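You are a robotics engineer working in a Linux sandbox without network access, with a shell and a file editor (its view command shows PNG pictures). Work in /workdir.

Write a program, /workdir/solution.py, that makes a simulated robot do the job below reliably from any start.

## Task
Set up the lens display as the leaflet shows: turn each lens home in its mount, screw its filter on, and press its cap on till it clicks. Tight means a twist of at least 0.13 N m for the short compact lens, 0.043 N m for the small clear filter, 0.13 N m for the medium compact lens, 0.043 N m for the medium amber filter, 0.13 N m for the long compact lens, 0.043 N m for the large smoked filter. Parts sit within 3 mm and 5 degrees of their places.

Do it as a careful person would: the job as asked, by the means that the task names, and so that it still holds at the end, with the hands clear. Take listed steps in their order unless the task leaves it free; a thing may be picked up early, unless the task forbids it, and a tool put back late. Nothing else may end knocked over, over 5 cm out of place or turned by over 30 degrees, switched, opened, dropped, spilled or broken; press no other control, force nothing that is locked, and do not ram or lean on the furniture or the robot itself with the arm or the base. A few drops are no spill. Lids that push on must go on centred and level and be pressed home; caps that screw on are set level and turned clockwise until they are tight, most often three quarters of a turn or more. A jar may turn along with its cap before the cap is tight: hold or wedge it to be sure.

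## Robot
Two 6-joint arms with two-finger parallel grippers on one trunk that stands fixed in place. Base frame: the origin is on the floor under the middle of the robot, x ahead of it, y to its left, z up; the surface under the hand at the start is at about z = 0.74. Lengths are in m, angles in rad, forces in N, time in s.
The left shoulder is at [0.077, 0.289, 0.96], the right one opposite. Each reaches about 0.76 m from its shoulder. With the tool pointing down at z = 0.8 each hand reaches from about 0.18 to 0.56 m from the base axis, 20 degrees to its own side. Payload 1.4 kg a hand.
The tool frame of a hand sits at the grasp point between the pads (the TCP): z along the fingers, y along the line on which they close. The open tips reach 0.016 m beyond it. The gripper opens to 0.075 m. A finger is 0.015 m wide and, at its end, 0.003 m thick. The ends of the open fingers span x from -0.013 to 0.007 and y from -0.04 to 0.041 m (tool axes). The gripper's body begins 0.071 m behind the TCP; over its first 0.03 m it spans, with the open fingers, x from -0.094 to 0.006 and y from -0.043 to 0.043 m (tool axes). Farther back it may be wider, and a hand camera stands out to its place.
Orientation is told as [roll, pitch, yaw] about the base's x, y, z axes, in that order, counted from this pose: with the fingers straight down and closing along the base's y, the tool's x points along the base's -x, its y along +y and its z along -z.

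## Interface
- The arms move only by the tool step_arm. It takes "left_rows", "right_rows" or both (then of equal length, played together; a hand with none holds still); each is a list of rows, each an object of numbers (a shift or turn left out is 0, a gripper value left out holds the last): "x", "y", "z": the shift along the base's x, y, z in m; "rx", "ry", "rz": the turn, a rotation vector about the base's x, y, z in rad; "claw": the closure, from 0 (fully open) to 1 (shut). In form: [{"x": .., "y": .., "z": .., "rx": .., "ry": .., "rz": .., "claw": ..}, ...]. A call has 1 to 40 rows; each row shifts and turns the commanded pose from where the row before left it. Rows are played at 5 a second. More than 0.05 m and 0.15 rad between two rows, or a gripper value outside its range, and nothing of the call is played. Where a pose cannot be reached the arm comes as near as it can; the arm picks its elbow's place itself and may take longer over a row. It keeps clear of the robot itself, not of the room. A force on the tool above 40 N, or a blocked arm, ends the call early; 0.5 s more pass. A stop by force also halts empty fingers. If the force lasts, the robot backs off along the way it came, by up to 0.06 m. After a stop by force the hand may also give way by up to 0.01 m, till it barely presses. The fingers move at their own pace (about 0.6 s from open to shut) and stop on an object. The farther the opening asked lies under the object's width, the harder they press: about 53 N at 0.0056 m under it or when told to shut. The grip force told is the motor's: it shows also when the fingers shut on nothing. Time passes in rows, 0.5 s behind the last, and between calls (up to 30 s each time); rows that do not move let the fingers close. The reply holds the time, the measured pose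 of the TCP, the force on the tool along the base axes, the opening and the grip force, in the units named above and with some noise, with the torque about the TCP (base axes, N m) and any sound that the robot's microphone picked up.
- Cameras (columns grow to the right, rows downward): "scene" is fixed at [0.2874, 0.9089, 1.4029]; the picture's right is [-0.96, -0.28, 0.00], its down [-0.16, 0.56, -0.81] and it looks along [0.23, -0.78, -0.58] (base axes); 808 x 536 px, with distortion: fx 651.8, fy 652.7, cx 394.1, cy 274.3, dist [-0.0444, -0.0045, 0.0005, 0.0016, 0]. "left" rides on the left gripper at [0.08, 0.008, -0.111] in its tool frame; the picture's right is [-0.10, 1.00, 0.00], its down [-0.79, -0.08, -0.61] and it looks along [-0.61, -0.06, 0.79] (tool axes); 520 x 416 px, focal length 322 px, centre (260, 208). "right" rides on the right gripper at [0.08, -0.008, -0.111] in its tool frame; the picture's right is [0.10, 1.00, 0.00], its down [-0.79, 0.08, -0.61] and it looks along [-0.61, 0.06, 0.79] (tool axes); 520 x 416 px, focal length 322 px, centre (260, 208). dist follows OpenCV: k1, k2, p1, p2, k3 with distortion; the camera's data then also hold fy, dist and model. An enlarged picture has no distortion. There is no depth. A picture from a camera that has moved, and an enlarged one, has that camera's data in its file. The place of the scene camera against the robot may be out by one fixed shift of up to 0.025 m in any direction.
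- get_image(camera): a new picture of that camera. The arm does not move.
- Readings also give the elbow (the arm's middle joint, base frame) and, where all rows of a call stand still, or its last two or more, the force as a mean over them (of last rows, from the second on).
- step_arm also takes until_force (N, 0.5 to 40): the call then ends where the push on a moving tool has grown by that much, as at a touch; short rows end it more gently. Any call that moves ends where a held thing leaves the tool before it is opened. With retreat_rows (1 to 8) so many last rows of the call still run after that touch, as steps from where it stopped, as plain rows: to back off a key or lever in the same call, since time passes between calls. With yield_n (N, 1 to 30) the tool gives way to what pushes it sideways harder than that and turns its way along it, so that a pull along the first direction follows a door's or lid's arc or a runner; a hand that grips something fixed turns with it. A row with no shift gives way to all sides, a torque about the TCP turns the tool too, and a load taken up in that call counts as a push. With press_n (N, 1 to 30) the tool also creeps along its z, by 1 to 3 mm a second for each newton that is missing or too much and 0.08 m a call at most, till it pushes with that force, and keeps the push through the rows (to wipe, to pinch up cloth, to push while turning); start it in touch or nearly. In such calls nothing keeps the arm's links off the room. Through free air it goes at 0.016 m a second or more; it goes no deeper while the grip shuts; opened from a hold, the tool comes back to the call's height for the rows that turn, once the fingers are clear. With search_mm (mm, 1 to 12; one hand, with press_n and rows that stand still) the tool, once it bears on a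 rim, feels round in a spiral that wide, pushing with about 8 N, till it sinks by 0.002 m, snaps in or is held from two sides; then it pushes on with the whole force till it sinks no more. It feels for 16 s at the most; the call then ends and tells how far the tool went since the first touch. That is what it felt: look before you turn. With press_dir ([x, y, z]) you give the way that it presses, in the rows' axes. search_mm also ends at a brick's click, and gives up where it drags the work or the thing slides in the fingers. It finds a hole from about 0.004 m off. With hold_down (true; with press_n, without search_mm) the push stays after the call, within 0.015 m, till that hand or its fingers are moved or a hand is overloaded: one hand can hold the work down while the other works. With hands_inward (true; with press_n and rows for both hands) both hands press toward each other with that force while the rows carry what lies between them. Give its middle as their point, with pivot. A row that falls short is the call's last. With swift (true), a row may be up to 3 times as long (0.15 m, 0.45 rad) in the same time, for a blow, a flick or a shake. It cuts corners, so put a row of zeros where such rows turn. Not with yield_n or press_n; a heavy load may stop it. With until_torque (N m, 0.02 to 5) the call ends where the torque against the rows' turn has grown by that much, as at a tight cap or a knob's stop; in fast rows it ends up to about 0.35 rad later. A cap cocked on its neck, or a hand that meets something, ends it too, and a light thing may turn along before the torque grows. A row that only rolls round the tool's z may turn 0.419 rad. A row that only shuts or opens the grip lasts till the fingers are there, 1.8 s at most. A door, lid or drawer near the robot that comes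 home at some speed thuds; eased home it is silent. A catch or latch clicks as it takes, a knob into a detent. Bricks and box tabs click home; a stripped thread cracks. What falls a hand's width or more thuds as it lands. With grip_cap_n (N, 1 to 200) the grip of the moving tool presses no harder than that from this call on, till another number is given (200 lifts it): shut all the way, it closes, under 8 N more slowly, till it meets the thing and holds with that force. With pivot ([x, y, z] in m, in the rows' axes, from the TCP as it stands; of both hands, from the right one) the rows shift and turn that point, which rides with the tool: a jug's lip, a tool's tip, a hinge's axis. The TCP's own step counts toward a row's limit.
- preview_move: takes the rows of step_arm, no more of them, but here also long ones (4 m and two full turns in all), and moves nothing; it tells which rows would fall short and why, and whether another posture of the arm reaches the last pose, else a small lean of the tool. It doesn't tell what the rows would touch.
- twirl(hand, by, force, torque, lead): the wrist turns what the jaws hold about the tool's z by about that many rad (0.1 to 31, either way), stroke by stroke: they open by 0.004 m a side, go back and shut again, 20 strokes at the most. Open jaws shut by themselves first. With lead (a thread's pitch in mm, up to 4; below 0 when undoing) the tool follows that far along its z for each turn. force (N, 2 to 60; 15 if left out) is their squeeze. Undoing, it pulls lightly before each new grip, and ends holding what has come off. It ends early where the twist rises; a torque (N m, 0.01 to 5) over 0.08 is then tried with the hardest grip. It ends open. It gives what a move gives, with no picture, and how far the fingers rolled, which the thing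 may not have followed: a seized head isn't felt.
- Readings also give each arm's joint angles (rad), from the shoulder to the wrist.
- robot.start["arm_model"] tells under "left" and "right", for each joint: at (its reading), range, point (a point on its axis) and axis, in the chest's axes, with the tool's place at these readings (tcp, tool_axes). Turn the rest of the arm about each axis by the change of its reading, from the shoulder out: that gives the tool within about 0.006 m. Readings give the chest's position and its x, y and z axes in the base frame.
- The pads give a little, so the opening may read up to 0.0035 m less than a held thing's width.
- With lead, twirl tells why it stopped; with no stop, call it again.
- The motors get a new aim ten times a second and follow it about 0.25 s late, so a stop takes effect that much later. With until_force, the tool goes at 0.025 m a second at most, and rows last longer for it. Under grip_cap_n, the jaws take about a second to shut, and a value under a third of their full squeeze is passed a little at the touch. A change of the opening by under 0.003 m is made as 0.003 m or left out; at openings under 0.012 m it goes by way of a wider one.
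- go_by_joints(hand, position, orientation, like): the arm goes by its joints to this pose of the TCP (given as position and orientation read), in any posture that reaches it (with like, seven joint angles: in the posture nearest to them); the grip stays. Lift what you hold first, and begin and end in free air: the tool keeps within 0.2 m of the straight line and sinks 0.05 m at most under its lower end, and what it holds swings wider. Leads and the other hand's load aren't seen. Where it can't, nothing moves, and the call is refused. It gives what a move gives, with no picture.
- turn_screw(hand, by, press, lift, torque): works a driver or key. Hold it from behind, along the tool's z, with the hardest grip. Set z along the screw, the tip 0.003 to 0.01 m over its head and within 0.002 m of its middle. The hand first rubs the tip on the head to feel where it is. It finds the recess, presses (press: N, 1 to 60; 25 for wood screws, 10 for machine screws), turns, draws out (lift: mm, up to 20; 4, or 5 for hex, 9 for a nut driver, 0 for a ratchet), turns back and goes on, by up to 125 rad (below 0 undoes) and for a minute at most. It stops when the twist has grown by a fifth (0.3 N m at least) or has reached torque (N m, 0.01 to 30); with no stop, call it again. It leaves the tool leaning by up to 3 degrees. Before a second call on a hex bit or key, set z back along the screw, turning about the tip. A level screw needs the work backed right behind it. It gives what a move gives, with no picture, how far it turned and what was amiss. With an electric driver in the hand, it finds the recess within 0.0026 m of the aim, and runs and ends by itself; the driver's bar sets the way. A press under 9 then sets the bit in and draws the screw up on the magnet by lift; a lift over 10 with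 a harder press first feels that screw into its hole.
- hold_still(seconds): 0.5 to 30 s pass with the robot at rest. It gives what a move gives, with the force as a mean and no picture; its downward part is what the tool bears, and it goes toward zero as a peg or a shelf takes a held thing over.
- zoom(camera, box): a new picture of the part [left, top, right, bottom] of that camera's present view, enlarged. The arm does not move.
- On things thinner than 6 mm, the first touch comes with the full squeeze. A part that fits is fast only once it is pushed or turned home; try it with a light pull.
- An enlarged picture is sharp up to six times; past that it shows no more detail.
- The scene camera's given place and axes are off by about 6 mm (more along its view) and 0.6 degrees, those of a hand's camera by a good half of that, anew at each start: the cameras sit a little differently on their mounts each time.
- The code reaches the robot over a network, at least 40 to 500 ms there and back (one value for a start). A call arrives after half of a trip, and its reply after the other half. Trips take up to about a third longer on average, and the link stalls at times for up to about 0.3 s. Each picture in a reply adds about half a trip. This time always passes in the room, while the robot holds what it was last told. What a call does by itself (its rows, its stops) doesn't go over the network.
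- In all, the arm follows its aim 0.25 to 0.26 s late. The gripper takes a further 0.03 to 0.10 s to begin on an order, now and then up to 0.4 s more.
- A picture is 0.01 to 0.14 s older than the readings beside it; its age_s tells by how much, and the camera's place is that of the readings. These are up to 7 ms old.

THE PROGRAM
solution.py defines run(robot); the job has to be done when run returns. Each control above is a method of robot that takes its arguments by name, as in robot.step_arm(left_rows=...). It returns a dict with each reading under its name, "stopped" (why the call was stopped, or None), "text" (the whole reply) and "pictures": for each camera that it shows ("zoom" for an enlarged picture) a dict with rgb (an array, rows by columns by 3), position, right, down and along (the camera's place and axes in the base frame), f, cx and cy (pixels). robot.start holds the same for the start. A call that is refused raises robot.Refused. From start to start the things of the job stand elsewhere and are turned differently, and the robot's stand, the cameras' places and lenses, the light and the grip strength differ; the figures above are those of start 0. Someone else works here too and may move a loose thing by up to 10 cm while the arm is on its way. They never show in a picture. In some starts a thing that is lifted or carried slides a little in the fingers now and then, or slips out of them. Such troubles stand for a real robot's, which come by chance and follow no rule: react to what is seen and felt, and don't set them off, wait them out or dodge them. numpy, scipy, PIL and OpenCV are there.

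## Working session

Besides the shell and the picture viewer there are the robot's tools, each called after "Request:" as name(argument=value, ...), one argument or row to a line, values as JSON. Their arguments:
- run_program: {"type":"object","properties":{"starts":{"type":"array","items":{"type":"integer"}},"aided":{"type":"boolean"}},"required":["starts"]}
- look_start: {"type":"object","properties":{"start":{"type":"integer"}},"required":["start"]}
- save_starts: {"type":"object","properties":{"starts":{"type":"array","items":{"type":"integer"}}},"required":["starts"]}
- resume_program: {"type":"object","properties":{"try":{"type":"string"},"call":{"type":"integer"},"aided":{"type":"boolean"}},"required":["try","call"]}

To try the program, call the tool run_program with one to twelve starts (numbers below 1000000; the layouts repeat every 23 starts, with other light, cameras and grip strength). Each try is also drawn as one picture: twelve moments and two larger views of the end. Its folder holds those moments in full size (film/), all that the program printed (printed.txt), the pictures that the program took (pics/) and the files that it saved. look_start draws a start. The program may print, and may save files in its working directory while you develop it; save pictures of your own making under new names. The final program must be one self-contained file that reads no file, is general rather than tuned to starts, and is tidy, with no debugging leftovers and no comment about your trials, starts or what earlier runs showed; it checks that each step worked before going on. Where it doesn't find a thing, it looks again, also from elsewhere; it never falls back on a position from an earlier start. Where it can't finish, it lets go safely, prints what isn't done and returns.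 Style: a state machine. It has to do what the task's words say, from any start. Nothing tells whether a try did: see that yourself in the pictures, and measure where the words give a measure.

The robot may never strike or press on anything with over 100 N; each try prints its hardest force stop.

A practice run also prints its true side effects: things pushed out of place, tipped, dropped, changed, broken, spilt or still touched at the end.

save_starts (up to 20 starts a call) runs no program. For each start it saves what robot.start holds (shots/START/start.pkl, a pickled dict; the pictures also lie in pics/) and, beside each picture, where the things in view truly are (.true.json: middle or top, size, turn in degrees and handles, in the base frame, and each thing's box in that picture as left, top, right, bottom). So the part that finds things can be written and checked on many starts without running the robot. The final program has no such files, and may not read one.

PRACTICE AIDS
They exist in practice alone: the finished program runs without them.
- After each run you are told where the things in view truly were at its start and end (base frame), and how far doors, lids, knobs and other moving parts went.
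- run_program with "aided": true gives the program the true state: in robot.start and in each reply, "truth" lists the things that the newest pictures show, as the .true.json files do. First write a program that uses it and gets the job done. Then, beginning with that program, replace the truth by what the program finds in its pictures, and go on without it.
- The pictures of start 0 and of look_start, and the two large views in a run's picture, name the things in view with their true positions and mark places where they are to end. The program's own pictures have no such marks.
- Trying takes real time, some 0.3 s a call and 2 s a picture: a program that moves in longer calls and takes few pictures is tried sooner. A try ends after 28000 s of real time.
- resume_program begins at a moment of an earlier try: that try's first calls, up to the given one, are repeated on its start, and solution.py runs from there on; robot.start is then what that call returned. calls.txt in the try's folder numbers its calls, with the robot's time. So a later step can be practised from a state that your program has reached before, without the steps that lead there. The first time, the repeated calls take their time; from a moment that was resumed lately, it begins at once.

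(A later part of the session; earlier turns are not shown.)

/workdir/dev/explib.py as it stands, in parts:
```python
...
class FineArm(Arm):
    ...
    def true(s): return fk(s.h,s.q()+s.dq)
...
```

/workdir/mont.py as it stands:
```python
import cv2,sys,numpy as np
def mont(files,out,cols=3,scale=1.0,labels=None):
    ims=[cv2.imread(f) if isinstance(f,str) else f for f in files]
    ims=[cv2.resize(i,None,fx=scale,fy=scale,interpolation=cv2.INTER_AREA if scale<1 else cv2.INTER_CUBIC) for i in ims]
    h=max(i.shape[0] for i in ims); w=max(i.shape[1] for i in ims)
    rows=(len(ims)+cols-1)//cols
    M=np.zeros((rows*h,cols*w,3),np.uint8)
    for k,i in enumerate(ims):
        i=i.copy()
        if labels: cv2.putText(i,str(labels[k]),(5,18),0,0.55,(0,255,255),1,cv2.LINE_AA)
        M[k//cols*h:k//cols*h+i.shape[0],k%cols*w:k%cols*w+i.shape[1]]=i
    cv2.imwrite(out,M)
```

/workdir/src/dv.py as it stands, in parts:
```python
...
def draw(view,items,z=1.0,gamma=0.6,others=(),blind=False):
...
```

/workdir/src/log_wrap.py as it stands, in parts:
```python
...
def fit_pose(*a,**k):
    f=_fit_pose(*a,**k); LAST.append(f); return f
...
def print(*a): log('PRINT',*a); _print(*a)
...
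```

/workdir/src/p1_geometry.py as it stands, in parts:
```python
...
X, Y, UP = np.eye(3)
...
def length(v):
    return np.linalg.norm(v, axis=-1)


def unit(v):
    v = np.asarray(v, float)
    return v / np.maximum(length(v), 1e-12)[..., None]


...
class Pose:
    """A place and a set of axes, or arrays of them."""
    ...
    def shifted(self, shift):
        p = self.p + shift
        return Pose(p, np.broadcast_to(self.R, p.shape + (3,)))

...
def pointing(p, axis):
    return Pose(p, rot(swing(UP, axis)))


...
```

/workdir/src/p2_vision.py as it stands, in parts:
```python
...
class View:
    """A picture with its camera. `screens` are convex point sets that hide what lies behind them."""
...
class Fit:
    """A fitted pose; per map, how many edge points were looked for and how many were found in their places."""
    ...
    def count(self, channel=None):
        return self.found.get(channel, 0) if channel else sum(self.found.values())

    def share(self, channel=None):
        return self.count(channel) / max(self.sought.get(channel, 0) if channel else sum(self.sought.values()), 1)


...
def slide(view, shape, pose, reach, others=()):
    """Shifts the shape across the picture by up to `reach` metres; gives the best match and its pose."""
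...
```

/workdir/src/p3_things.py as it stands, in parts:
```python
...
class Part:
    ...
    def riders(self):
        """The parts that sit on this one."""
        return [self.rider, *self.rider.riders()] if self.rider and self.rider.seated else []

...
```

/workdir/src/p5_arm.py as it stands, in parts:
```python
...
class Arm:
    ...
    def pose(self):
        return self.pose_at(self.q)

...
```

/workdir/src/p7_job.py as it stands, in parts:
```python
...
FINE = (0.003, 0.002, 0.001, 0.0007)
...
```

```bash
cd /workdir/src; cat p7_*.py
```

```text
# ---------------------------------------------------------------------------------------------------------------
# The job, as a state machine
# ---------------------------------------------------------------------------------------------------------------

LOOKOUTS = {"left": ((0.3, 0.05), (-0.5, 0.05), (-0.65, 0.5), (-0.1, 0.5), (0.45, 0.5)),
            "right": ((-0.2, 0.0), (0.3, 0.0), (0.0, 0.35), (0.6, 0.35))}
RAIL_VIEWS = ((0.28, -0.2, 0.9), (0.3, 0.4, 0.0), (0.33, 0.1, 0.4), (0.28, -0.2, -0.9))
FINGER_BOX = [110, 110, 410, 350]
FINE = (0.003, 0.002, 0.001, 0.0007)
SETBACKS = 8
TURNING_GRIP, CARRYING_GRIP = 20, 32
FIRM_TWIST = 0.22


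def lookout(hand, heading, lean):
    return Pose(SHOULDER[hand] + turn(UP, heading) @ [0.24, 0, 0.02], tool_axes(heading, lean))


def merit(fit):
    return fit.share() ** 2 * math.sqrt(fit.count())


class Job:
    """Each state is a method that does one step, checks it, and gives the next state."""

    def __init__(self, robot):
        self.robot = robot
        self.arms = [Arm(robot, hand) for hand in SIDE]
        self.rail, self.parts = make_things()
        self.waiting = list(self.parts)
        self.arm = self.part = self.move = None
        self.pictures, self.spots, self.setbacks, self.moves = [], np.zeros((0, 3)), 0, 0

    def run(self):
        state = self.survey
        while state:
            try:
                state = state()
            except (Trouble, self.robot.Refused) as trouble:
                print(f"{self.part.name if self.part else 'looking round'}: {trouble}")
                self.setbacks += 1
                state = self.recover if self.setbacks < SETBACKS + 3 else None
        undone = [part.name for part in self.parts if not part.done]
        print("Not done: " + ", ".join(undone) if undone else "The lens display is set up.")

    # What is known

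    def placed(self):
        """The parts whose places are known, brought up to date."""
        for part in self.parts:
            if part.seated and isinstance(part, Disc):
                part.pose = part.seat()
        if self.arm and self.arm.held and not self.arm.held.seated:
            self.arm.held.pose = self.arm.pose @ self.arm.hold
        return [part for part in self.parts if part.pose is not None]

    def things(self):
        return [thing for thing in (self.rail, *self.placed()) if thing.pose is not None and thing is not self.arm.held]

    def free(self):
        """The spots of bare table that nothing has come to since."""
        return self.spots[np.all([thing.distance(self.spots + UP * 0.01) > 0.055 for thing in self.things()], 0)]

    # Moving and looking

    def use(self, arm):
        """Makes this arm the working one, with the other out of its way."""
        if arm is not self.arm:
            self.arm, = (other for other in self.arms if other is not arm)
            self.park()
            self.arm = arm

    def park(self):
        self.go(lookout(self.arm.hand, -0.85 * SIDE[self.arm.hand], 0), OPEN)

    def go(self, tool, gap=None):
        self.arm.travel(tool, [Table, Leaflet, *self.things()], gap)

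    def view_from_afar(self, point, distance, lean=0.1, sideways=0.0):
        """Goes where the camera shows the point; tells whether the arm can."""
        tool = vantage(self.arm, point, self.things(), distance, lean, sideways)
        if tool is not None:
            self.go(tool, None if self.arm.held else OPEN)
        return tool is not None

    def scene_view(self):
        self.park()
        height, width = self.robot.start["pictures"]["scene"]["rgb"].shape[:2]
        picture = self.robot.zoom(camera="scene", box=[0, 0, width, height])["pictures"]["zoom"]
        return View(picture, camera_of(picture), white_of(picture["rgb"]))

    def views_all_round(self):
        for arm in sorted(self.arms, key=lambda arm: arm is not self.arm):
            self.use(arm)
            for heading, lean in LOOKOUTS[arm.hand]:
                self.go(lookout(arm.hand, heading, lean), OPEN)
                yield arm.look()
        yield self.scene_view()

    def search(self, views, wanted):
        """Gives the wanted parts the poses at which the views show them best, and the others of them none."""
        for part in wanted:
            part.pose = None
        for kind in (Lens, Disc):
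            sought, others, found = [part for part in wanted if isinstance(part, kind)], self.placed(), []
            for view in views if sought else ():
                if kind is Lens:
                    fits = [(lens, match_lens(view, lens, pixel, others))
                            for lens in sought for pixel in band_pixels(view, lens, self.rail, others)]
                    found += [(lens, fit) for lens, fit in fits if lens.matches(fit)]
                else:
                    loose = [part for part in self.parts if isinstance(part, Disc) and part not in others]
                    found += [(disc, fit) for disc, fit in find_discs(view, loose, others) if disc in sought
                              and min(length(fit.pose.p - self.rail.mount(c).p) for c in self.rail.colours) > 0.025]
            for part, fit in sorted(found, key=lambda item: -merit(item[1])):
                if part.pose is None and all(other.distance(fit.pose.p) > 0.005 for other in self.placed()):
                    part.pose = fit.pose

    def match(self, view, shape, guess, reach, spread):
        """The pose at which the view shows the shape within about `reach` of the guess, or None."""
        others = [part for part in self.placed()
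                  if part is not shape and not (isinstance(shape, Lens) and part in shape.riders())]
        ray = unit(guess.p - view.camera.p)
        starts = [slide(view, shape, guess.shifted(ray * depth), reach, others)[1]
                  for depth in ((0, -0.008, 0.008) if reach > 0.01 else (0,))]
        fit = max((fit_pose([view], shape, start, FINE, spread, others, None if reach > 0.01 else guess)
                   for start in starts), key=Fit.count)
        return fit.pose if shape.matches(fit) else None

    def sight(self, part, reach):
        """Looks at a loose part from close by and corrects its pose; tells whether it is there."""
        view = self.arm.look(part.pose @ part.hull(), reach + 0.006)
        guess = squared(part.pose)
        tilt = 0.02 if isinstance(part, Disc) and guess.axis[2] == 1 else 0.15
        pose = self.match(view, part, guess, reach, np.array([0.01, 0.01, 0.01, tilt, tilt, 0.15]))
        if pose is None or isinstance(part, Disc) and looks_like(view, part, pose) is False:
            return False
        part.pose = pose
        return True

    def sight_seat(self, reach):
        """Corrects the place of the display from a close look at the part's seat, and the part's pose in the hand."""
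        arm, part = self.arm, self.part
        lens = next(lens for lens in self.parts[:3] if part is lens or part in (lens.rider, lens.rider.rider))
        shape = lens if lens.seated else self.rail
        points = (lens.pose if lens.seated else lens.seat()) @ (lens.hull() * [1.2, 1.2, 1])
        if not lens.seated:
            points = points[points[:, 2] < TABLE + 0.03]
        if arm.held:
            points = np.concatenate([points, arm.pose @ arm.hold @ part.hull(), arm.pose @ arm.hold @ (SPOKES * part.radius)])
        view = arm.look(points, reach + 0.004)
        if arm.held:
            self.sight_held(view)
        give = 0.008 if reach > 0.01 else 0.002
        pose = self.match(view, shape, shape.pose, reach, np.array([give, give, give, 0.01, 0.01, 0.02]))
        if pose is None:
            return False
        near = shape.pose.inverse() @ (lens.pose.p if lens.seated else self.rail.mount(lens.colour).p)
        shift = pose @ near - shape.pose @ near
        for thing in (self.rail, *(other for other in self.parts if other.seated)):
            thing.pose = thing.pose.shifted(shift)
        return True

    def sight_held(self, view):
        """Corrects the pose of the part in the hand, which may have slid along the pads."""
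        arm, part = self.arm, self.arm.held
        axes = np.kron(np.eye(2), arm.pose.R)
        spread = axes @ np.diag(np.square([0.002, 0.0005, 0.002, 0.01, 0.04, 0.01])) @ axes.T
        pose = self.match(view, part, arm.pose @ arm.hold, 0.004, spread)
        if pose is not None:
            arm.hold = arm.pose.inverse() @ pose
        return pose is not None

    def gripped(self):
        """How much wider than the part the thing between the fingers is."""
        return self.arm.gap - 2 * self.part.radius

    def check_hold(self):
        if not -0.0045 < self.gripped() < 0.003:
            raise Trouble("it is not in the fingers")

    def release(self):
        arm = self.arm
        arm.press(wrench(), rows=1)
        arm.set_gap(opening(self.part))
        arm.held = None
        arm.line(arm.pose.shifted(arm.pose.axis * -BACK_OFF + UP * 0.01))

    def tool_at(self, place):
        """The easiest tool pose that puts the held part in this place."""
        tools = place @ Pose(R=turn(UP, HEADINGS)) @ self.arm.hold.inverse()
        cost = handling(self.arm, self.part, tools, apart_from(self.things(), self.part))
        if not np.isfinite(cost.min()):
            raise Trouble("the way it sits in the hand, it can't be put there")
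        return tools[cost.argmin()]

    # States: getting to know the table

    def survey(self):
        for arm in self.arms:
            arm.sync()
        self.pictures = []
        for arm in self.arms:
            self.use(arm)
            pictures, fingers = [], []
            for heading, lean in LOOKOUTS[arm.hand]:
                self.go(lookout(arm.hand, heading, lean), OPEN)
                pictures.append(arm.picture())
                if lean < 0.1:
                    fingers.append(arm.picture(FINGER_BOX))
            arm.white = np.median([white_of(picture["rgb"]) for picture in pictures], 0)
            calibrate_camera(arm, fingers)
            self.pictures += [(arm, picture) for picture in pictures]
        return self.calibrate

    def calibrate(self):
        rail = self.rail
        found = [find_rail(arm.view_of(picture, OPEN), rail) for arm, picture in self.pictures]
        found = [item for item in found if item] or [find_rail(self.scene_view(), rail)]
        if found[0] is None:
            raise Trouble("the rail is not to be seen")
        fit, rail.colours = max(found, key=lambda item: item[0].count())
        rail.pose = Pose([*fit.pose.p[:2], TABLE], turn(UP, math.atan2(fit.pose.R[1, 0], fit.pose.R[0, 0])))
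        for arm in reversed(self.arms):
            self.use(arm)
            for wish in RAIL_VIEWS:
                if self.view_from_afar(rail.pose.p, *wish):
                    self.pictures.append((arm, arm.picture()))
        calibrate_joints(self.arms, rail, list(rail_sights(rail, self.pictures)))
        views = [arm.view_of(picture, OPEN) for arm, picture in self.pictures]
        self.spots = free_spots(views)
        self.search(views, self.parts)
        return self.next_part

    # States: fetching a part

    def next_part(self):
        while self.waiting:
            self.part, self.setbacks, self.moves = self.waiting.pop(0), 0, 0
            if isinstance(self.part, Lens):
                return self.find
            if self.part.base.done:
                return self.find if self.part.pose is None else self.plan
        self.part = None
        return self.finish

    def look_over(self, place):
        """Looks for the part round this place, from two sides; tells whether it is there."""
        self.use(min(self.arms, key=lambda arm: length(place - SHOULDER[arm.hand])))
        for wish in ((0.22, 0.1, 0.0), (0.3, 0.2, 0.6)):
            if self.view_from_afar(place, *wish):
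                self.search([self.arm.look(place + spokes(8) * 0.13)], [self.part])
                if self.part.pose is not None:
                    return True
        return False

    def find(self):
        part = self.part
        if part.pose is not None and self.look_over(part.middle):
            return self.plan
        for view in self.views_all_round():
            self.search([view], [part])
            if part.pose is not None and self.look_over(part.middle):
                return self.plan
        self.setbacks += 2
        raise Trouble("it is not to be seen")

    def plan(self):
        part = self.part
        self.moves += 1
        if self.moves > 30:
            raise Trouble("it gets no nearer to its seat")
        self.move = plan_move(self.arms, part, self.free(), self.things())
        far = min(length((part.middle - shoulder)[:2]) for shoulder in SHOULDER.values()) > 0.6
        if isinstance(part, Lens) and abs(part.pose.axis[2]) < 0.3 and far and not (self.move and self.move.cost < 9):
            return self.roll
        if self.move is None:
            part.pose, place = None, part.middle
            self.look_over(place)
            raise Trouble("no arm can take it where it is")
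        return self.pick

    def roll(self):
        """Rolls a lens that lies too far out to be gripped a little nearer, under the fingertips."""
        lens = self.part
        self.use(min(self.arms, key=lambda arm: length(lens.middle - SHOULDER[arm.hand])))
        arm = self.arm
        tool, _ = plan_roll(arm, lens, self.things())
        self.go(tool.shifted(tool.axis * -0.02 + UP * 0.03), 0.05)
        if not self.sight(lens, 0.025):
            return self.find
        tool, way = plan_roll(arm, lens, self.things())
        arm.set_gap(0.004)
        arm.line(tool.shifted(UP * 0.012))
        arm.settle(tool.shifted(UP * 0.008), 0.002, 0.005)
        arm.lower(tool, 2.5)
        arm.line(arm.pose.shifted(way), pace=0.003, load=arm.load)
        arm.line(arm.pose.shifted(UP * 0.04), pace=0.008)
        lens.pose = lens.pose.shifted(way / 2)
        return self.plan

    def pick(self):
        self.use(self.move.arm)
        arm, part, planned = self.arm, self.part, squared(self.part.pose)
        tool = planned @ self.move.grip
        self.go(tool.shifted(tool.axis * -BACK_OFF), opening(part))
        if not self.sight(part, 0.025):
            return self.find
        if length(part.pose.p - planned.p) > 0.02 or angle_between(squared(part.pose).axis, planned.axis) > 10 * DEG:
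            return self.plan

        def grasp():
            return Pose(part.pose.p, rot(swing(planned.axis, squared(part.pose).axis)) @ planned.R) @ self.move.grip

        tool = grasp()
        arm.line(tool.shifted(tool.axis * -0.035))
        arm.settle(tool.shifted(tool.axis * -0.035), 0.003, 0.005)
        arm.line(tool.shifted(UP * 0.003), pace=0.008)
        if not self.sight(part, 0.006):
            raise Trouble("it is not between the fingers")
        exact = isinstance(part, Disc)
        if arm.settle(grasp(), *((0.0008, 0.0008) if exact else (0.002, 0.002))) > (0.0025 if exact else 0.006):
            raise Trouble("the fingers do not get to their place")
        arm.set_gap(0, CARRYING_GRIP)
        self.check_hold()
        arm.held, arm.hold = part, between_pads(arm.pose.inverse() @ grasp() @ self.move.grip.inverse(), part)
        arm.line(arm.pose.shifted(UP * HOVER), pace=0.008)
        self.check_hold()
        return self.insert if self.move.place is None else self.set_down

    def set_down(self):
        arm, part, place = self.arm, self.part, self.move.place
        self.go(self.tool_at(place).shifted(UP * 0.035))
        self.sight_held(arm.look(arm.pose @ arm.hold @ np.concatenate([part.hull(), SPOKES * part.radius]), 0.012))
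        arm.line(arm.placing(place).shifted(UP * 0.012))
        arm.lower(arm.placing(place).shifted(UP * 0.003), 2)
        self.check_hold()
        part.pose = pointing((arm.pose @ arm.hold).p, place.axis)
        self.release()
        return self.plan if self.setbacks < SETBACKS else self.next_part

    # States: fitting a part

    def insert(self):
        arm, part = self.arm, self.part
        self.go(self.tool_at(part.seat()).shifted(UP * HOVER))
        if not self.sight_seat(0.02):
            raise Trouble("its seat is not to be seen")
        for _ in range(3):
            foot = arm.hold @ (UP * -part.height)
            tool = arm.placing(part.seat()).shifted(UP * (part.entry + 0.009))
            arm.line(tool, pace=0.008)
            arm.settle(tool, 0.002, 0.003, foot)
            self.sight_seat(0.004)
            tool = arm.placing(part.seat())
            arm.line(tool.shifted(UP * (part.entry + 0.003)), pace=0.003)
            arm.settle(tool.shifted(UP * (part.entry + 0.002)), 0.0005, 0.001, foot)
            arm.lower(tool, 4)
            self.check_hold()
            miss = (arm.pose @ arm.hold).p - part.seat().p
            if abs(miss[2]) < 0.0035 and length(miss[:2]) < 0.003:
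                part.pose, part.seated = part.seat(), True
                if isinstance(part, Cap):
                    return self.press_on
                self.release()
                return self.tighten
            arm.line(arm.pose.shifted(UP * 0.012), pace=0.004)
        raise Trouble("it does not go into its seat")

    def regrip(self, grip):
        """Closes the fingers on the seated part; gives by how much they had to be raised to get it alone."""
        arm, part, raised = self.arm, self.part, 0
        for _ in range(4):
            arm.settle((Pose(part.pose.p) @ grip).shifted(UP * raised), 0.0012, 0.0009)
            arm.set_gap(0, TURNING_GRIP)
            if -0.003 < self.gripped() < 0.0008:
                return raised
            raised += 0.0015 * np.sign(self.gripped())
            arm.set_gap(opening(part))
        raise Trouble("the fingers do not get a hold of it on its seat")

    def tighten(self):
        part = self.part
        arm, grips = plan_stroke(self.arms, part, self.things())
        self.use(arm)
        tool = Pose(part.pose.p) @ grips[0]
        self.go(tool.shifted(tool.axis * -BACK_OFF), opening(part))
        if not self.sight_seat(0.02):
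            raise Trouble("it is not to be seen on its seat")
        arm.line((Pose(part.pose.p) @ grips[0]).shifted(UP * 0.004), pace=0.008)
        self.sight_seat(0.004)
        turned, push = 0, wrench(UP * -3.5)
        while turned < part.most_turn:
            grips = grips.shifted(UP * self.regrip(grips[0]))
            start = arm.pose
            arm.press(push)
            stopped = arm.follow(Pose(part.pose.p) @ grips[1:], push, until_torque=0.12)
            if stopped and self.holds_against_twist(push):
                part.done = True
                self.release()
                return self.next_part
            angle = -rotvec(arm.pose.R @ start.R.T)[2] % (2 * math.pi)
            angle = angle if angle < 5 else 0
            turned += max(angle, 0.3)
            arm.press(wrench(), rows=1)
            arm.set_gap(opening(part))
            back = grips[min(int(angle / (5 * DEG)), len(grips.p) - 1)::-1]
            arm.follow((Pose(part.pose.p) @ back[(len(back.p) - 1) % 2::2]).shifted(UP * 0.001))
        part.seated = False
        raise Trouble("it does not come tight")

    def holds_against_twist(self, push):
        """Twists on beyond a stop; tells whether the part bears a firm twist."""
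        arm = self.arm
        arm.follow(arm.pose.turned(np.outer([-2.5, -5, -5], UP * DEG), about=self.part.pose.p), push)
        return arm.reply[arm.hand + "_wrist_torque"][2] > FIRM_TWIST

    def press_on(self):
        arm, part = self.arm, self.part
        arm.set_gap(0, 200)
        place = arm.pose
        for force in (8, 13, 18, 23, 28, 33):
            arm.press(wrench(UP * -force), at=place)
            if "click" in arm.reply["text"].lower():
                part.done = True
                break
        arm.press(wrench(), rows=3)
        self.release()
        if not part.done:
            raise Trouble("it does not click")
        return self.next_part

    # States: getting out of trouble, and the end

    def recover(self):
        arm, part = self.arm, self.part
        if part is None:
            return self.survey if self.waiting and self.setbacks < 3 else None
        if arm.held and not part.seated and -0.0045 < self.gripped() < 0.003:
            arm.line(arm.pose.shifted(UP * 0.03))
            places = resting(part, self.free(), [UP])
            tools = Pose(places.p[:, None]) @ Pose(R=turn(UP, HEADINGS)) @ arm.hold.inverse()
            cost = handling(arm, part, tools, self.things()).min(-1) + 3 * length(places.p - arm.pose.p)
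            self.move.place = places[cost.argmin()]
            return self.set_down
        self.placed()
        self.release()
        if self.setbacks >= SETBACKS:
            return self.next_part
        return self.tighten if part.seated and not isinstance(part, Cap) else self.find

    def finish(self):
        self.park()
        return None


def between_pads(hold, part):
    """The pose of a part in the tool's frame once the pads have centred and squared it."""
    pivot = hold @ (UP * -(hold.p @ hold.axis))
    hold = hold.turned(swing(hold.axis, unit(hold.axis * [1, 0, 1])), about=pivot)
    return Pose(hold.p * [1, 0, 1], hold.R)


def rail_sights(rail, pictures):
    """What `calibrate_joints` needs, from those of the pictures that show all three mounts."""
    for arm, picture in pictures:
        view = arm.view_of(picture, OPEN)
        found = find_rail(view, rail)
        if found and found[1] == rail.colours:
            fit = fit_pose([view], rail, found[0].pose, FINE[1:], (0.05, 0.05, 0.05, 0.2, 0.2, 0.2))
            if min(fit.count(colour) for colour in rail.colours) > 20:
                q = inverse(arm.hand, camera_of(picture) @ arm.given_mount.inverse())
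                covariance = 4 * np.linalg.inv(fit.information + np.eye(6)) + np.diag(np.repeat([0.001, 0.003], 3) ** 2)
                yield arm, q, arm.pose_at(q).inverse() @ fit.pose, covariance


def run(robot):
    Job(robot).run()
```

```bash
cd /workdir/src; cat ../dev/mont.py; cat > fv.py <<'EOF'
"""fv.py RUN idx,idx,... [cols] : draws logged fits"""
from dv import *
import zlib
def unplain(o,memo):
    if id(o) in memo: return memo[id(o)]
    if isinstance(o,dict) and '__cls' in o:
        x=object.__new__(globals()[o['__cls']]); memo[id(o)]=x
        for k,v in o.items():
            if k!='__cls': setattr(x,k,unplain(v,memo))
        return x
    if isinstance(o,list): return [unplain(x,memo) for x in o]
    if isinstance(o,tuple): return tuple(unplain(x,memo) for x in o)
    return o
_C={}
def fits(run):
    if run not in _C:
        a,b=run.split('_'); _C.clear(); _C[run]=pickle.load(open(f'/workdir/runs/{int(a):03d}_start{b}/fits.pkl','rb'))
    return _C[run]
def load(run,i):
    F=fits(run)['fits'][i]; j=unplain(pickle.loads(F['job']),{})
    v=View(dict(rgb=cv2.imdecode(F['jpg'],1),f=F['f'],cx=F['centre'][0],cy=F['centre'][1]),Pose(*F['camera']),F['white'],F['screens'])
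    sh=j.rail if F['shape']==j.rail.name else next(p for p in j.parts if p.name==F['shape'])
    return F,j,v,sh
def state(run,n,st): return unplain(pickle.loads(fits(run)['snap'][n,st]),{})
if __name__=='__main__':
    ims=[];lab=[]; raw='raw' in sys.argv
    for a in sys.argv[1:]:
        if ':' not in a: continue
        run,idx=a.split(':')
        for i in idx.split(','):
            F,j,v,sh=load(run,int(i)); oth=[p for p in j.parts if p.pose is not None and not (isinstance(sh,Lens) and p in sh.riders())]
            im=draw(v,[] if F['fit'] is None or raw else [(sh,Pose(*F['fit']))],others=oth,blind=not raw)
            ims.append(cv2.resize(im,(520,416))); lab.append(f"{run}#{i} {F['shape']} {F['ok']}")
    mont(ims,'../v/a.png',min(3,len(ims)),1.0,lab)
EOF
grep -n "FAIL" ../runs/023_start*/log.txt | cut -c1-170 | head -50
```

```text
../runs/023_start0/log.txt:20:  47  104.2     match#1 short lens  FAIL 0.03 5 d [23.0 6.1 7.1] tilt 0.6
../runs/023_start0/log.txt:36:  65  126.8     match#8 lens display rail  FAIL 0.56 85 d [-0.4 -0.1 0.1] tilt 0.3
../runs/023_start0/log.txt:319: 378  632.1     match#64 long lens  FAIL 0.25 41 d [-0.8 -1.7 0.7] tilt 2.0
../runs/023_start0/log.txt:329: 388  642.4     match#67 long lens  FAIL 0.28 45 d [-0.7 -3.6 -0.4] tilt 2.9
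../runs/023_start0/log.txt:339: 398  652.7     match#70 long lens  FAIL 0.29 43 d [-1.1 -4.9 1.2] tilt 2.8
../runs/023_start0/log.txt:349: 408  663.3     match#73 long lens  FAIL 0.27 43 d [-1.7 -3.9 1.5] tilt 1.6
../runs/023_start0/log.txt:359: 418  673.5     match#76 long lens  FAIL 0.32 51 d [-0.1 -3.0 0.4] tilt 2.1
../runs/023_start0/log.txt:369: 428  684.0     match#79 long lens  FAIL 0.24 38 d [-1.4 -3.6 0.6] tilt 1.2
../runs/023_start0/log.txt:379: 438  694.5     match#82 long lens  FAIL 0.30 45 d [1.8 -1.6 -3.0] tilt 3.1
../runs/023_start16/log.txt:20:  47  101.4     match#1 short lens  FAIL 0.04 7 d [2.2 10.9 2.2] tilt 1.4
../runs/023_start16/log.txt:100: 126  211.8     match#19 lens display rail  FAIL 0.89 110 d [-3.2 -4.0 -0.8] tilt 0.1
../runs/023_start19/log.txt:27:  56  120.4     match#4 lens display rail  FAIL 0.86 101 d [-2.6 0.4 1.2] tilt 0.3
../runs/023_start20/log.txt:27:  55  106.2     match#4 lens display rail  FAIL 0.74 49 d [-4.2 0.6 3.7] tilt 0.1cat: ../dev/mont.py: No such file or directory
```

```bash
cd /workdir/src; cat ../mont.py; python fv.py 23_0:8,63,64,67 23_19:4 23_20:4
```

```text
import cv2,sys,numpy as np
def mont(files,out,cols=3,scale=1.0,labels=None):
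    ims=[cv2.imread(f) if isinstance(f,str) else f for f in files]
    ims=[cv2.resize(i,None,fx=scale,fy=scale,interpolation=cv2.INTER_AREA if scale<1 else cv2.INTER_CUBIC) for i in ims]
    h=max(i.shape[0] for i in ims); w=max(i.shape[1] for i in ims)
    rows=(len(ims)+cols-1)//cols
    M=np.zeros((rows*h,cols*w,3),np.uint8)
    for k,i in enumerate(ims):
        i=i.copy()
        if labels: cv2.putText(i,str(labels[k]),(5,18),0,0.55,(0,255,255),1,cv2.LINE_AA)
        M[k//cols*h:k//cols*h+i.shape[0],k%cols*w:k%cols*w+i.shape[1]]=i
    cv2.imwrite(out,M)
```

View /workdir/v/a.png

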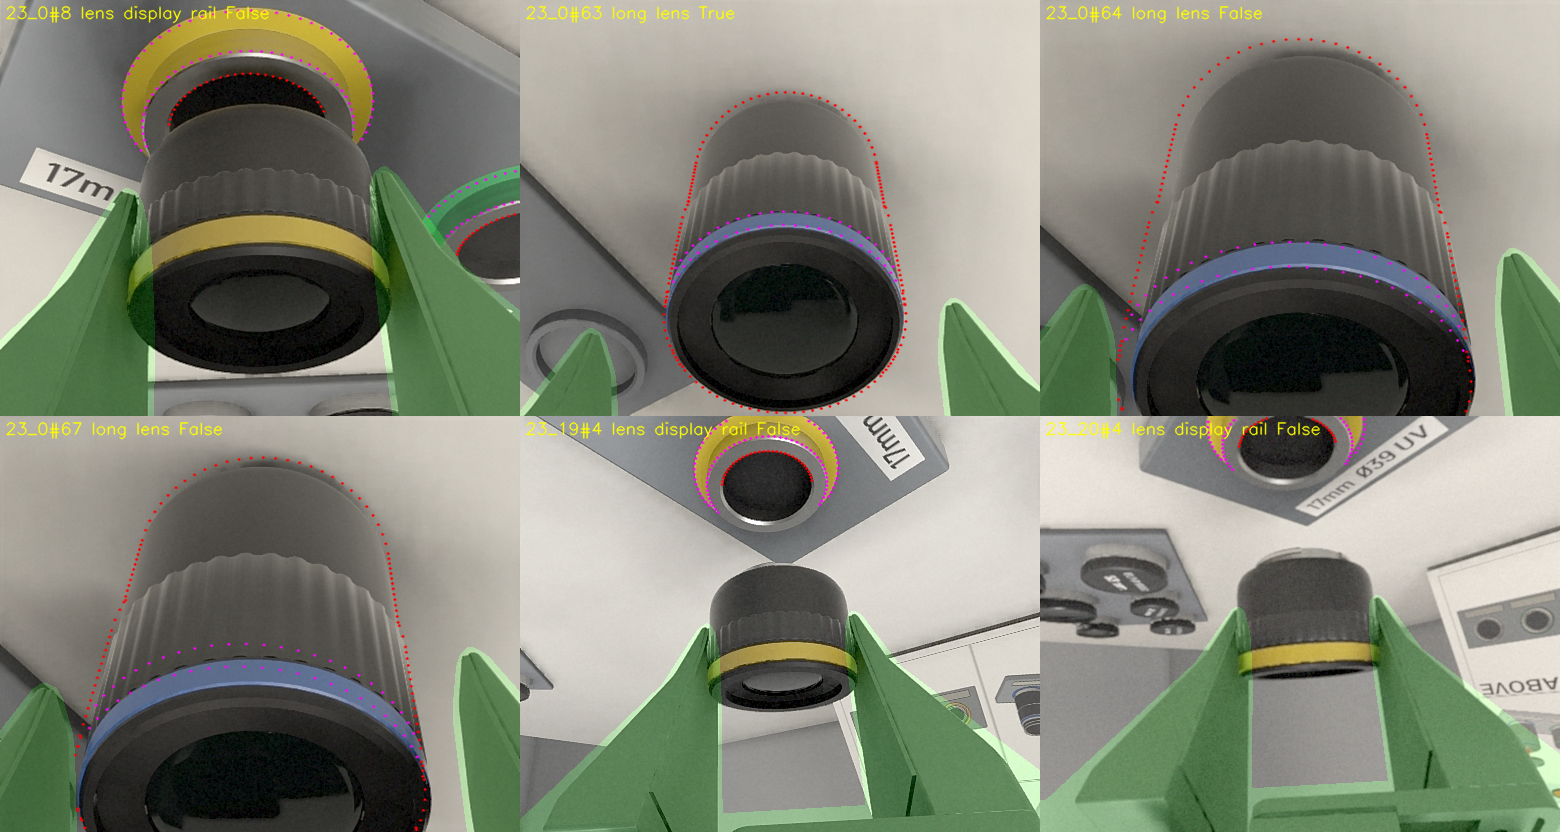

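```bash
cd /workdir/src; sed -n 300,322p ../runs/023_start0/log.txt | cut -c1-200; python - <<'EOF'
import json,glob
for t in json.load(open(glob.glob('/workdir/shots/0/pics/*scene.true.json')[0])):
    print(t) if 'lens' in t['name'] else None
EOF
cat > t14.py <<'EOF'
from fv import *
ims=[]
for i in (62,63,64):
    F,j,v,sh=load('23_0',i)
    if F['kind']!='match': continue
    g=Pose(*F['guess']); ray=unit(g.p-v.camera.p)
    for d in (-0.004,0,0.004,0.008):
        s=slide(v,sh,g.shifted(ray*d),0.006)[1]
        f=fit_pose([v],sh,s,FINE,np.array([.01,.01,.01,.15,.15,.15]))
        print(i,d,round(f.share(),2),f.count(),f.pose.p,f.pose.axis, length(f.pose.p-v.camera.p))
    ims.append(draw(v,[(sh,f.pose)],1.4))
mont(ims,'../v/a.png',2)
EOF
python t14.py
```

```text
 340  566.5     match#59 long lens  OK 0.95 104 d [-5.1 -1.7 -2.0] tilt 0.4
 343  572.8     settle [-1.5 -1.4 3.0] -> [0.3 1.6 2.4] rot 0.7 calls 1
 348  579.2     lower [-0.9 0.8 -8.8] rot 0.3 calls 5
 350  584.9 == plan long lens left [682.8 480.0 769.1] true [670.0 461.0 769.0] tilt 90 yaw 34.0
 350  584.9    move left lean 60 cost 6.5 [480.0 540.0 818.0][0. 0. 1.] spots 77
 350  584.9 == pick long lens left [682.8 480.0 769.1] true [670.0 461.0 769.0] tilt 90 yaw 34.0
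 352  596.0     match#60 long lens  OK 0.94 159 d [-12.6 -10.6 1.4] tilt 0.5
 354  599.2     settle [-4.2 -2.2 -12.2] -> [-0.6 1.9 0.9] rot 0.3 calls 1
 356  601.0     match#61 long lens  OK 1.00 74 d [0.8 -3.6 1.0] tilt 0.6
 362  607.3     settle [0.9 3.8 4.7] -> [0.5 0.4 1.9] rot 0.3 calls 6
 363  608.8     grip [57.5] 30.2 moved [-1.1 -1.0 -3.5]
 364  611.0 == set_down long lens left [670.9 465.7 770.8] true [665.0 458.0 800.0] tilt 90 yaw 36.0
 366  616.5     match#62 long lens held OK 1.00 127 d [1.2 0.7 1.1] tilt 0.7
 370  621.9     lower [0.2 0.3 -1.8] rot 0.7 calls 3
 373  625.5 == plan long lens left [479.9 540.3 780.2] true [484.0 533.0 779.0] tilt 0 yaw 45.0
 373  625.5    move left lean 8 cost 0.1 seat spots 70
 373  625.5 == pick long lens left [479.9 540.3 780.2] true [484.0 533.0 779.0] tilt 0 yaw 45.0
 375  629.0     match#63 long lens  OK 0.75 150 d [-0.9 -0.9 3.5] tilt 1.5
 376  630.4     settle [-1.0 -0.9 2.0] -> [-1.0 -0.9 2.0] rot 0.2 calls 0
 378  632.1     match#64 long lens  FAIL 0.25 41 d [-0.8 -1.7 0.7] tilt 2.0
 378  632.1 PRINT long lens: it is not between the fingers
 378  632.1 == recover long lens left [478.3 540.1 783.7] true [484.0 533.0 779.0] tilt 0 yaw 45.0
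 381  636.0 == find long lens left [478.3 540.1 783.7] true [484.0 533.0 779.0] tilt 0 yaw 45.0
62 -0.004 1.0 126 [0.4795 0.5395 0.8457] [0.0218 0.0204 0.9996] 0.14298241624877958
62 0 1.0 126 [0.4795 0.5395 0.8457] [0.0217 0.0202 0.9996] 0.14297528864712197
62 0.004 1.0 126 [0.4796 0.5396 0.8457] [0.0221 0.0205 0.9995] 0.14299405647514937
62 0.008 1.0 126 [0.4796 0.5396 0.8456] [0.0234 0.0213 0.9995] 0.14306756115701608
63 -0.004 0.77 156 [0.4796 0.5397 0.8217] [ 0.0163 -0.0204  0.9997] 0.15861748104045179
63 0 0.8 161 [0.481  0.5405 0.8197] [-0.0015 -0.0207  0.9998] 0.1612100726922397
63 0.004 0.83 166 [0.4812 0.5407 0.8195] [-0.0033 -0.0163  0.9999] 0.16153055943778127
63 0.008 0.75 150 [0.479  0.5394 0.8227] [ 0.0184 -0.0174  0.9997] 0.15747322953885695
64 -0.004 0.14 22 [0.4764 0.5386 0.8265] [0.0213 0.0106 0.9997] 0.12335593616993111
64 0 0.44 71 [0.4773 0.5378 0.8243] [0.0241 0.002  0.9997] 0.12509095243423352
64 0.004 0.27 44 [0.4804 0.5391 0.8182] [ 0.0214 -0.0412  0.9989] 0.13163113101909865
64 0.008 0.23 37 [0.4822 0.538  0.8193] [0.0591 0.0019 0.9983] 0.13179265711534846Traceback (most recent call last):
  File "<stdin>", line 3, in <module>
TypeError: string indices must be integers, not 'str'
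```

View /workdir/v/a.png

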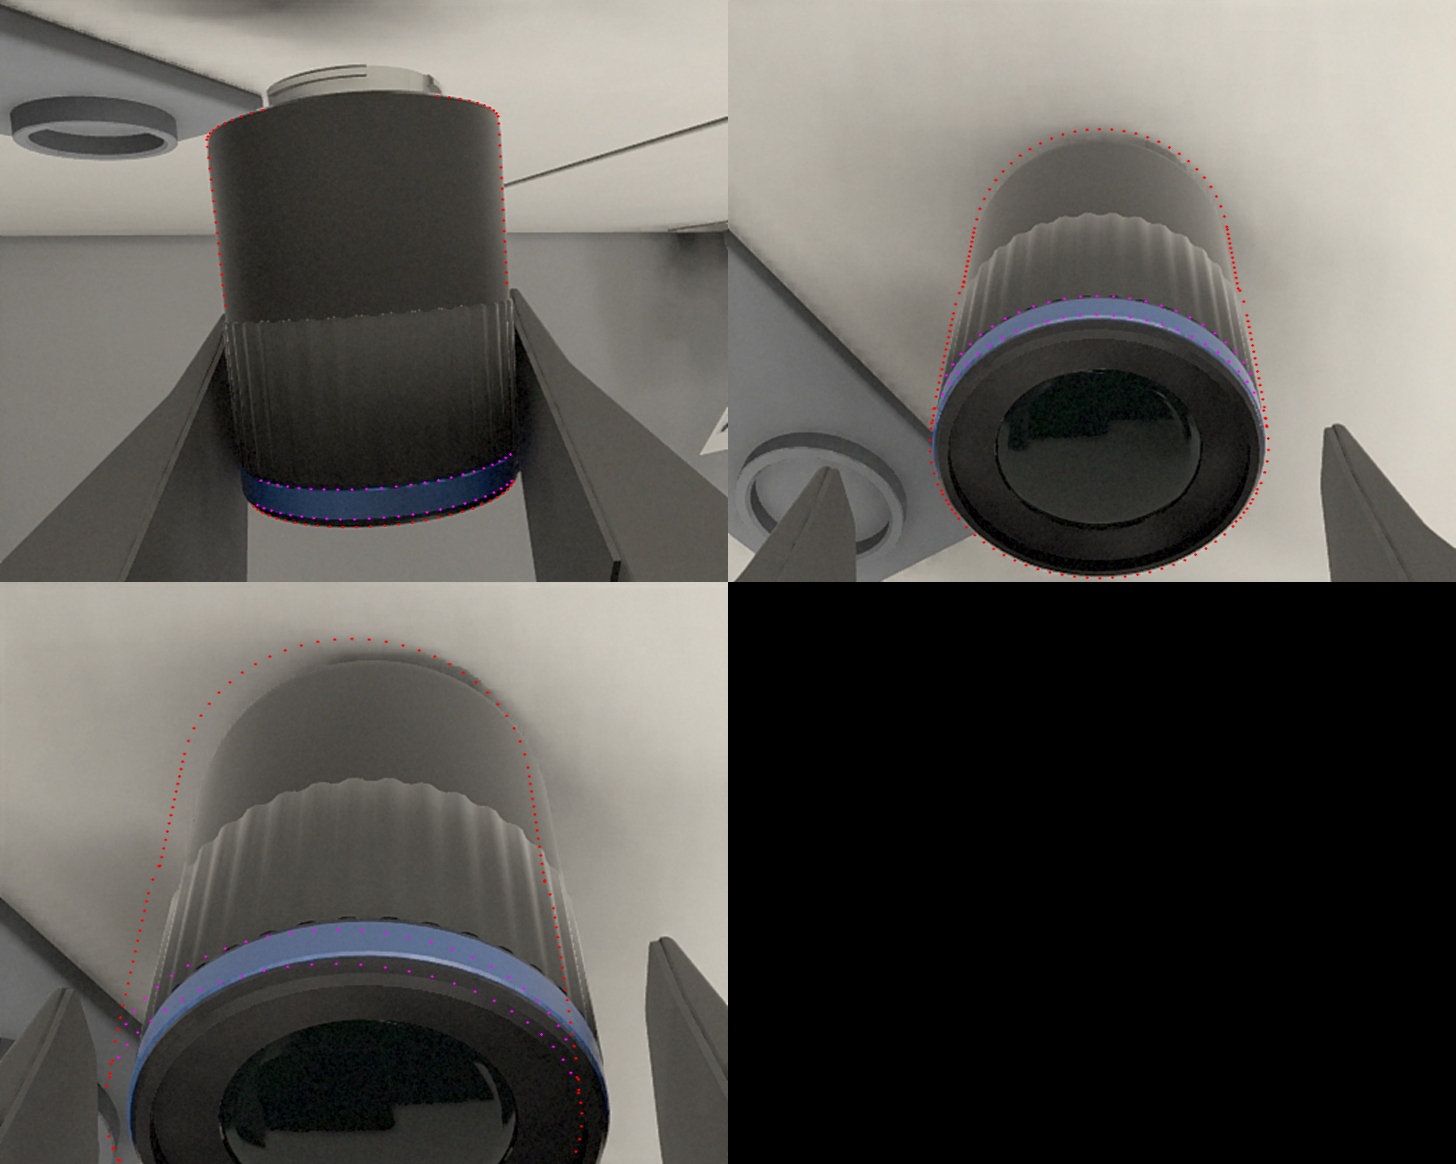

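```bash
cd /workdir/src; cat > t14.py <<'EOF'
from fv import *
ims=[]
for i in (63,64,67,82):
    F,j,v,sh=load('23_0',i)
    g=Pose(*F['guess']); ray=unit(g.p-v.camera.p); R=[]
    for d in (-0.004,0,0.004,0.008,0.012):
      for sl in (0,1):
        s=pointing(g.p+ray*d,UP)
        if sl: s=slide(v,sh,s,0.006)[1]
        f=fit_pose([v],sh,s,(0.003,0.002,0.0015,0.001,0.001,0.0007),np.array([.01,.01,.01,.05,.05,.15]))
        R.append(f); print(i,d,sl,round(f.share(),2),f.count(),f.pose.p,f.pose.axis)
    f=max(R,key=Fit.count)
    ims.append(draw(v,[(sh,f.pose)],1.4,gamma=1))
mont(ims,'../v/a.png',2)
EOF
python t14.py
```

```text
63 -0.004 0 0.59 119 [0.4778 0.5388 0.824 ] [ 0.011  -0.0205  0.9997]
63 -0.004 1 0.69 137 [0.4786 0.5392 0.8231] [ 0.0157 -0.0193  0.9997]
63 0 0 0.65 130 [0.4785 0.5391 0.8232] [ 0.0145 -0.0202  0.9997]
63 0 1 0.83 167 [0.4811 0.5407 0.8195] [-0.0036 -0.0172  0.9998]
63 0.004 0 0.83 166 [0.4811 0.5407 0.8195] [-0.0036 -0.0166  0.9999]
63 0.004 1 0.82 165 [0.4812 0.5407 0.8195] [-0.0037 -0.0165  0.9999]
63 0.008 0 0.48 97 [0.4796 0.5397 0.8217] [ 0.0182 -0.0196  0.9996]
63 0.008 1 0.48 97 [0.4796 0.5397 0.8217] [ 0.0182 -0.0196  0.9996]
63 0.012 0 0.83 167 [0.4812 0.5407 0.8195] [-0.0034 -0.0165  0.9999]
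63 0.012 1 0.83 165 [0.4812 0.5407 0.8195] [-0.0033 -0.0159  0.9999]
64 -0.004 0 0.55 91 [0.4789 0.5395 0.8218] [0.0212 0.003  0.9998]
64 -0.004 1 0.57 93 [0.4798 0.5402 0.8204] [0.0246 0.0039 0.9997]
64 0 0 0.57 93 [0.4786 0.5395 0.8219] [0.0197 0.0009 0.9998]
64 0 1 0.54 88 [0.4784 0.5389 0.8229] [ 0.0171 -0.001   0.9999]
64 0.004 0 0.71 115 [0.4798 0.5402 0.8204] [ 0.0247 -0.0187  0.9995]
64 0.004 1 0.55 89 [0.4798 0.5402 0.8204] [ 0.0275 -0.0132  0.9995]
64 0.008 0 0.52 85 [0.4792 0.5397 0.8214] [0.0218 0.0024 0.9998]
64 0.008 1 0.57 94 [0.4796 0.5401 0.8206] [0.0243 0.0029 0.9997]
64 0.012 0 0.03 4 [0.4817 0.5392 0.8124] [0.0086 0.0015 1.    ]
64 0.012 1 0.6 98 [0.48   0.5403 0.8202] [0.0251 0.0035 0.9997]
67 -0.004 0 0.58 90 [0.4801 0.5386 0.8217] [0.0218 0.0011 0.9998]
67 -0.004 1 0.68 112 [0.4797 0.5388 0.8216] [ 0.021  -0.0037  0.9998]
67 0 0 0.62 102 [0.4809 0.5393 0.8204] [0.0253 0.0005 0.9997]
67 0 1 0.43 72 [0.4794 0.5387 0.817 ] [-0.0141 -0.0306  0.9994]
67 0.004 0 0.45 78 [0.4836 0.5397 0.8138] [ 0.0274 -0.0267  0.9993]
67 0.004 1 0.47 81 [0.4835 0.5397 0.8137] [ 0.026  -0.0268  0.9993]
67 0.008 0 0.22 37 [0.4813 0.5381 0.8164] [ 0.0109 -0.0225  0.9997]
67 0.008 1 0.38 65 [0.4822 0.5387 0.8134] [ 0.0021 -0.0445  0.999 ]
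67 0.012 0 0.43 69 [0.4854 0.5433 0.8159] [-0.0999 -0.0532  0.9936]
67 0.012 1 0.38 60 [0.4798 0.5388 0.8214] [ 0.0243 -0.0237  0.9994]
82 -0.004 0 0.56 88 [0.4795 0.539  0.8218] [0.022  0.0043 0.9997]
82 -0.004 1 0.46 78 [0.4825 0.5399 0.8158] [ 0.0329 -0.0204  0.9992]
82 0 0 0.31 51 [0.4816 0.5391 0.8178] [ 0.0314 -0.0067  0.9995]
82 0 1 0.3 50 [0.4818 0.5394 0.818 ] [0.0364 0.0032 0.9993]
82 0.004 0 0.35 57 [0.4812 0.5395 0.8191] [ 0.0328 -0.0029  0.9995]
82 0.004 1 0.25 42 [0.4813 0.539  0.8178] [0.0294 0.0009 0.9996]
82 0.008 0 0.32 57 [0.4827 0.5403 0.8109] [ 0.0018 -0.0279  0.9996]
82 0.008 1 0.27 45 [0.4821 0.5385 0.8145] [ 0.0222 -0.0465  0.9987]
82 0.012 0 0.41 65 [0.484  0.5432 0.8169] [-0.0642 -0.0122  0.9979]
82 0.012 1 0.61 103 [0.4818 0.5404 0.8182] [ 0.0369 -0.0045  0.9993]
```

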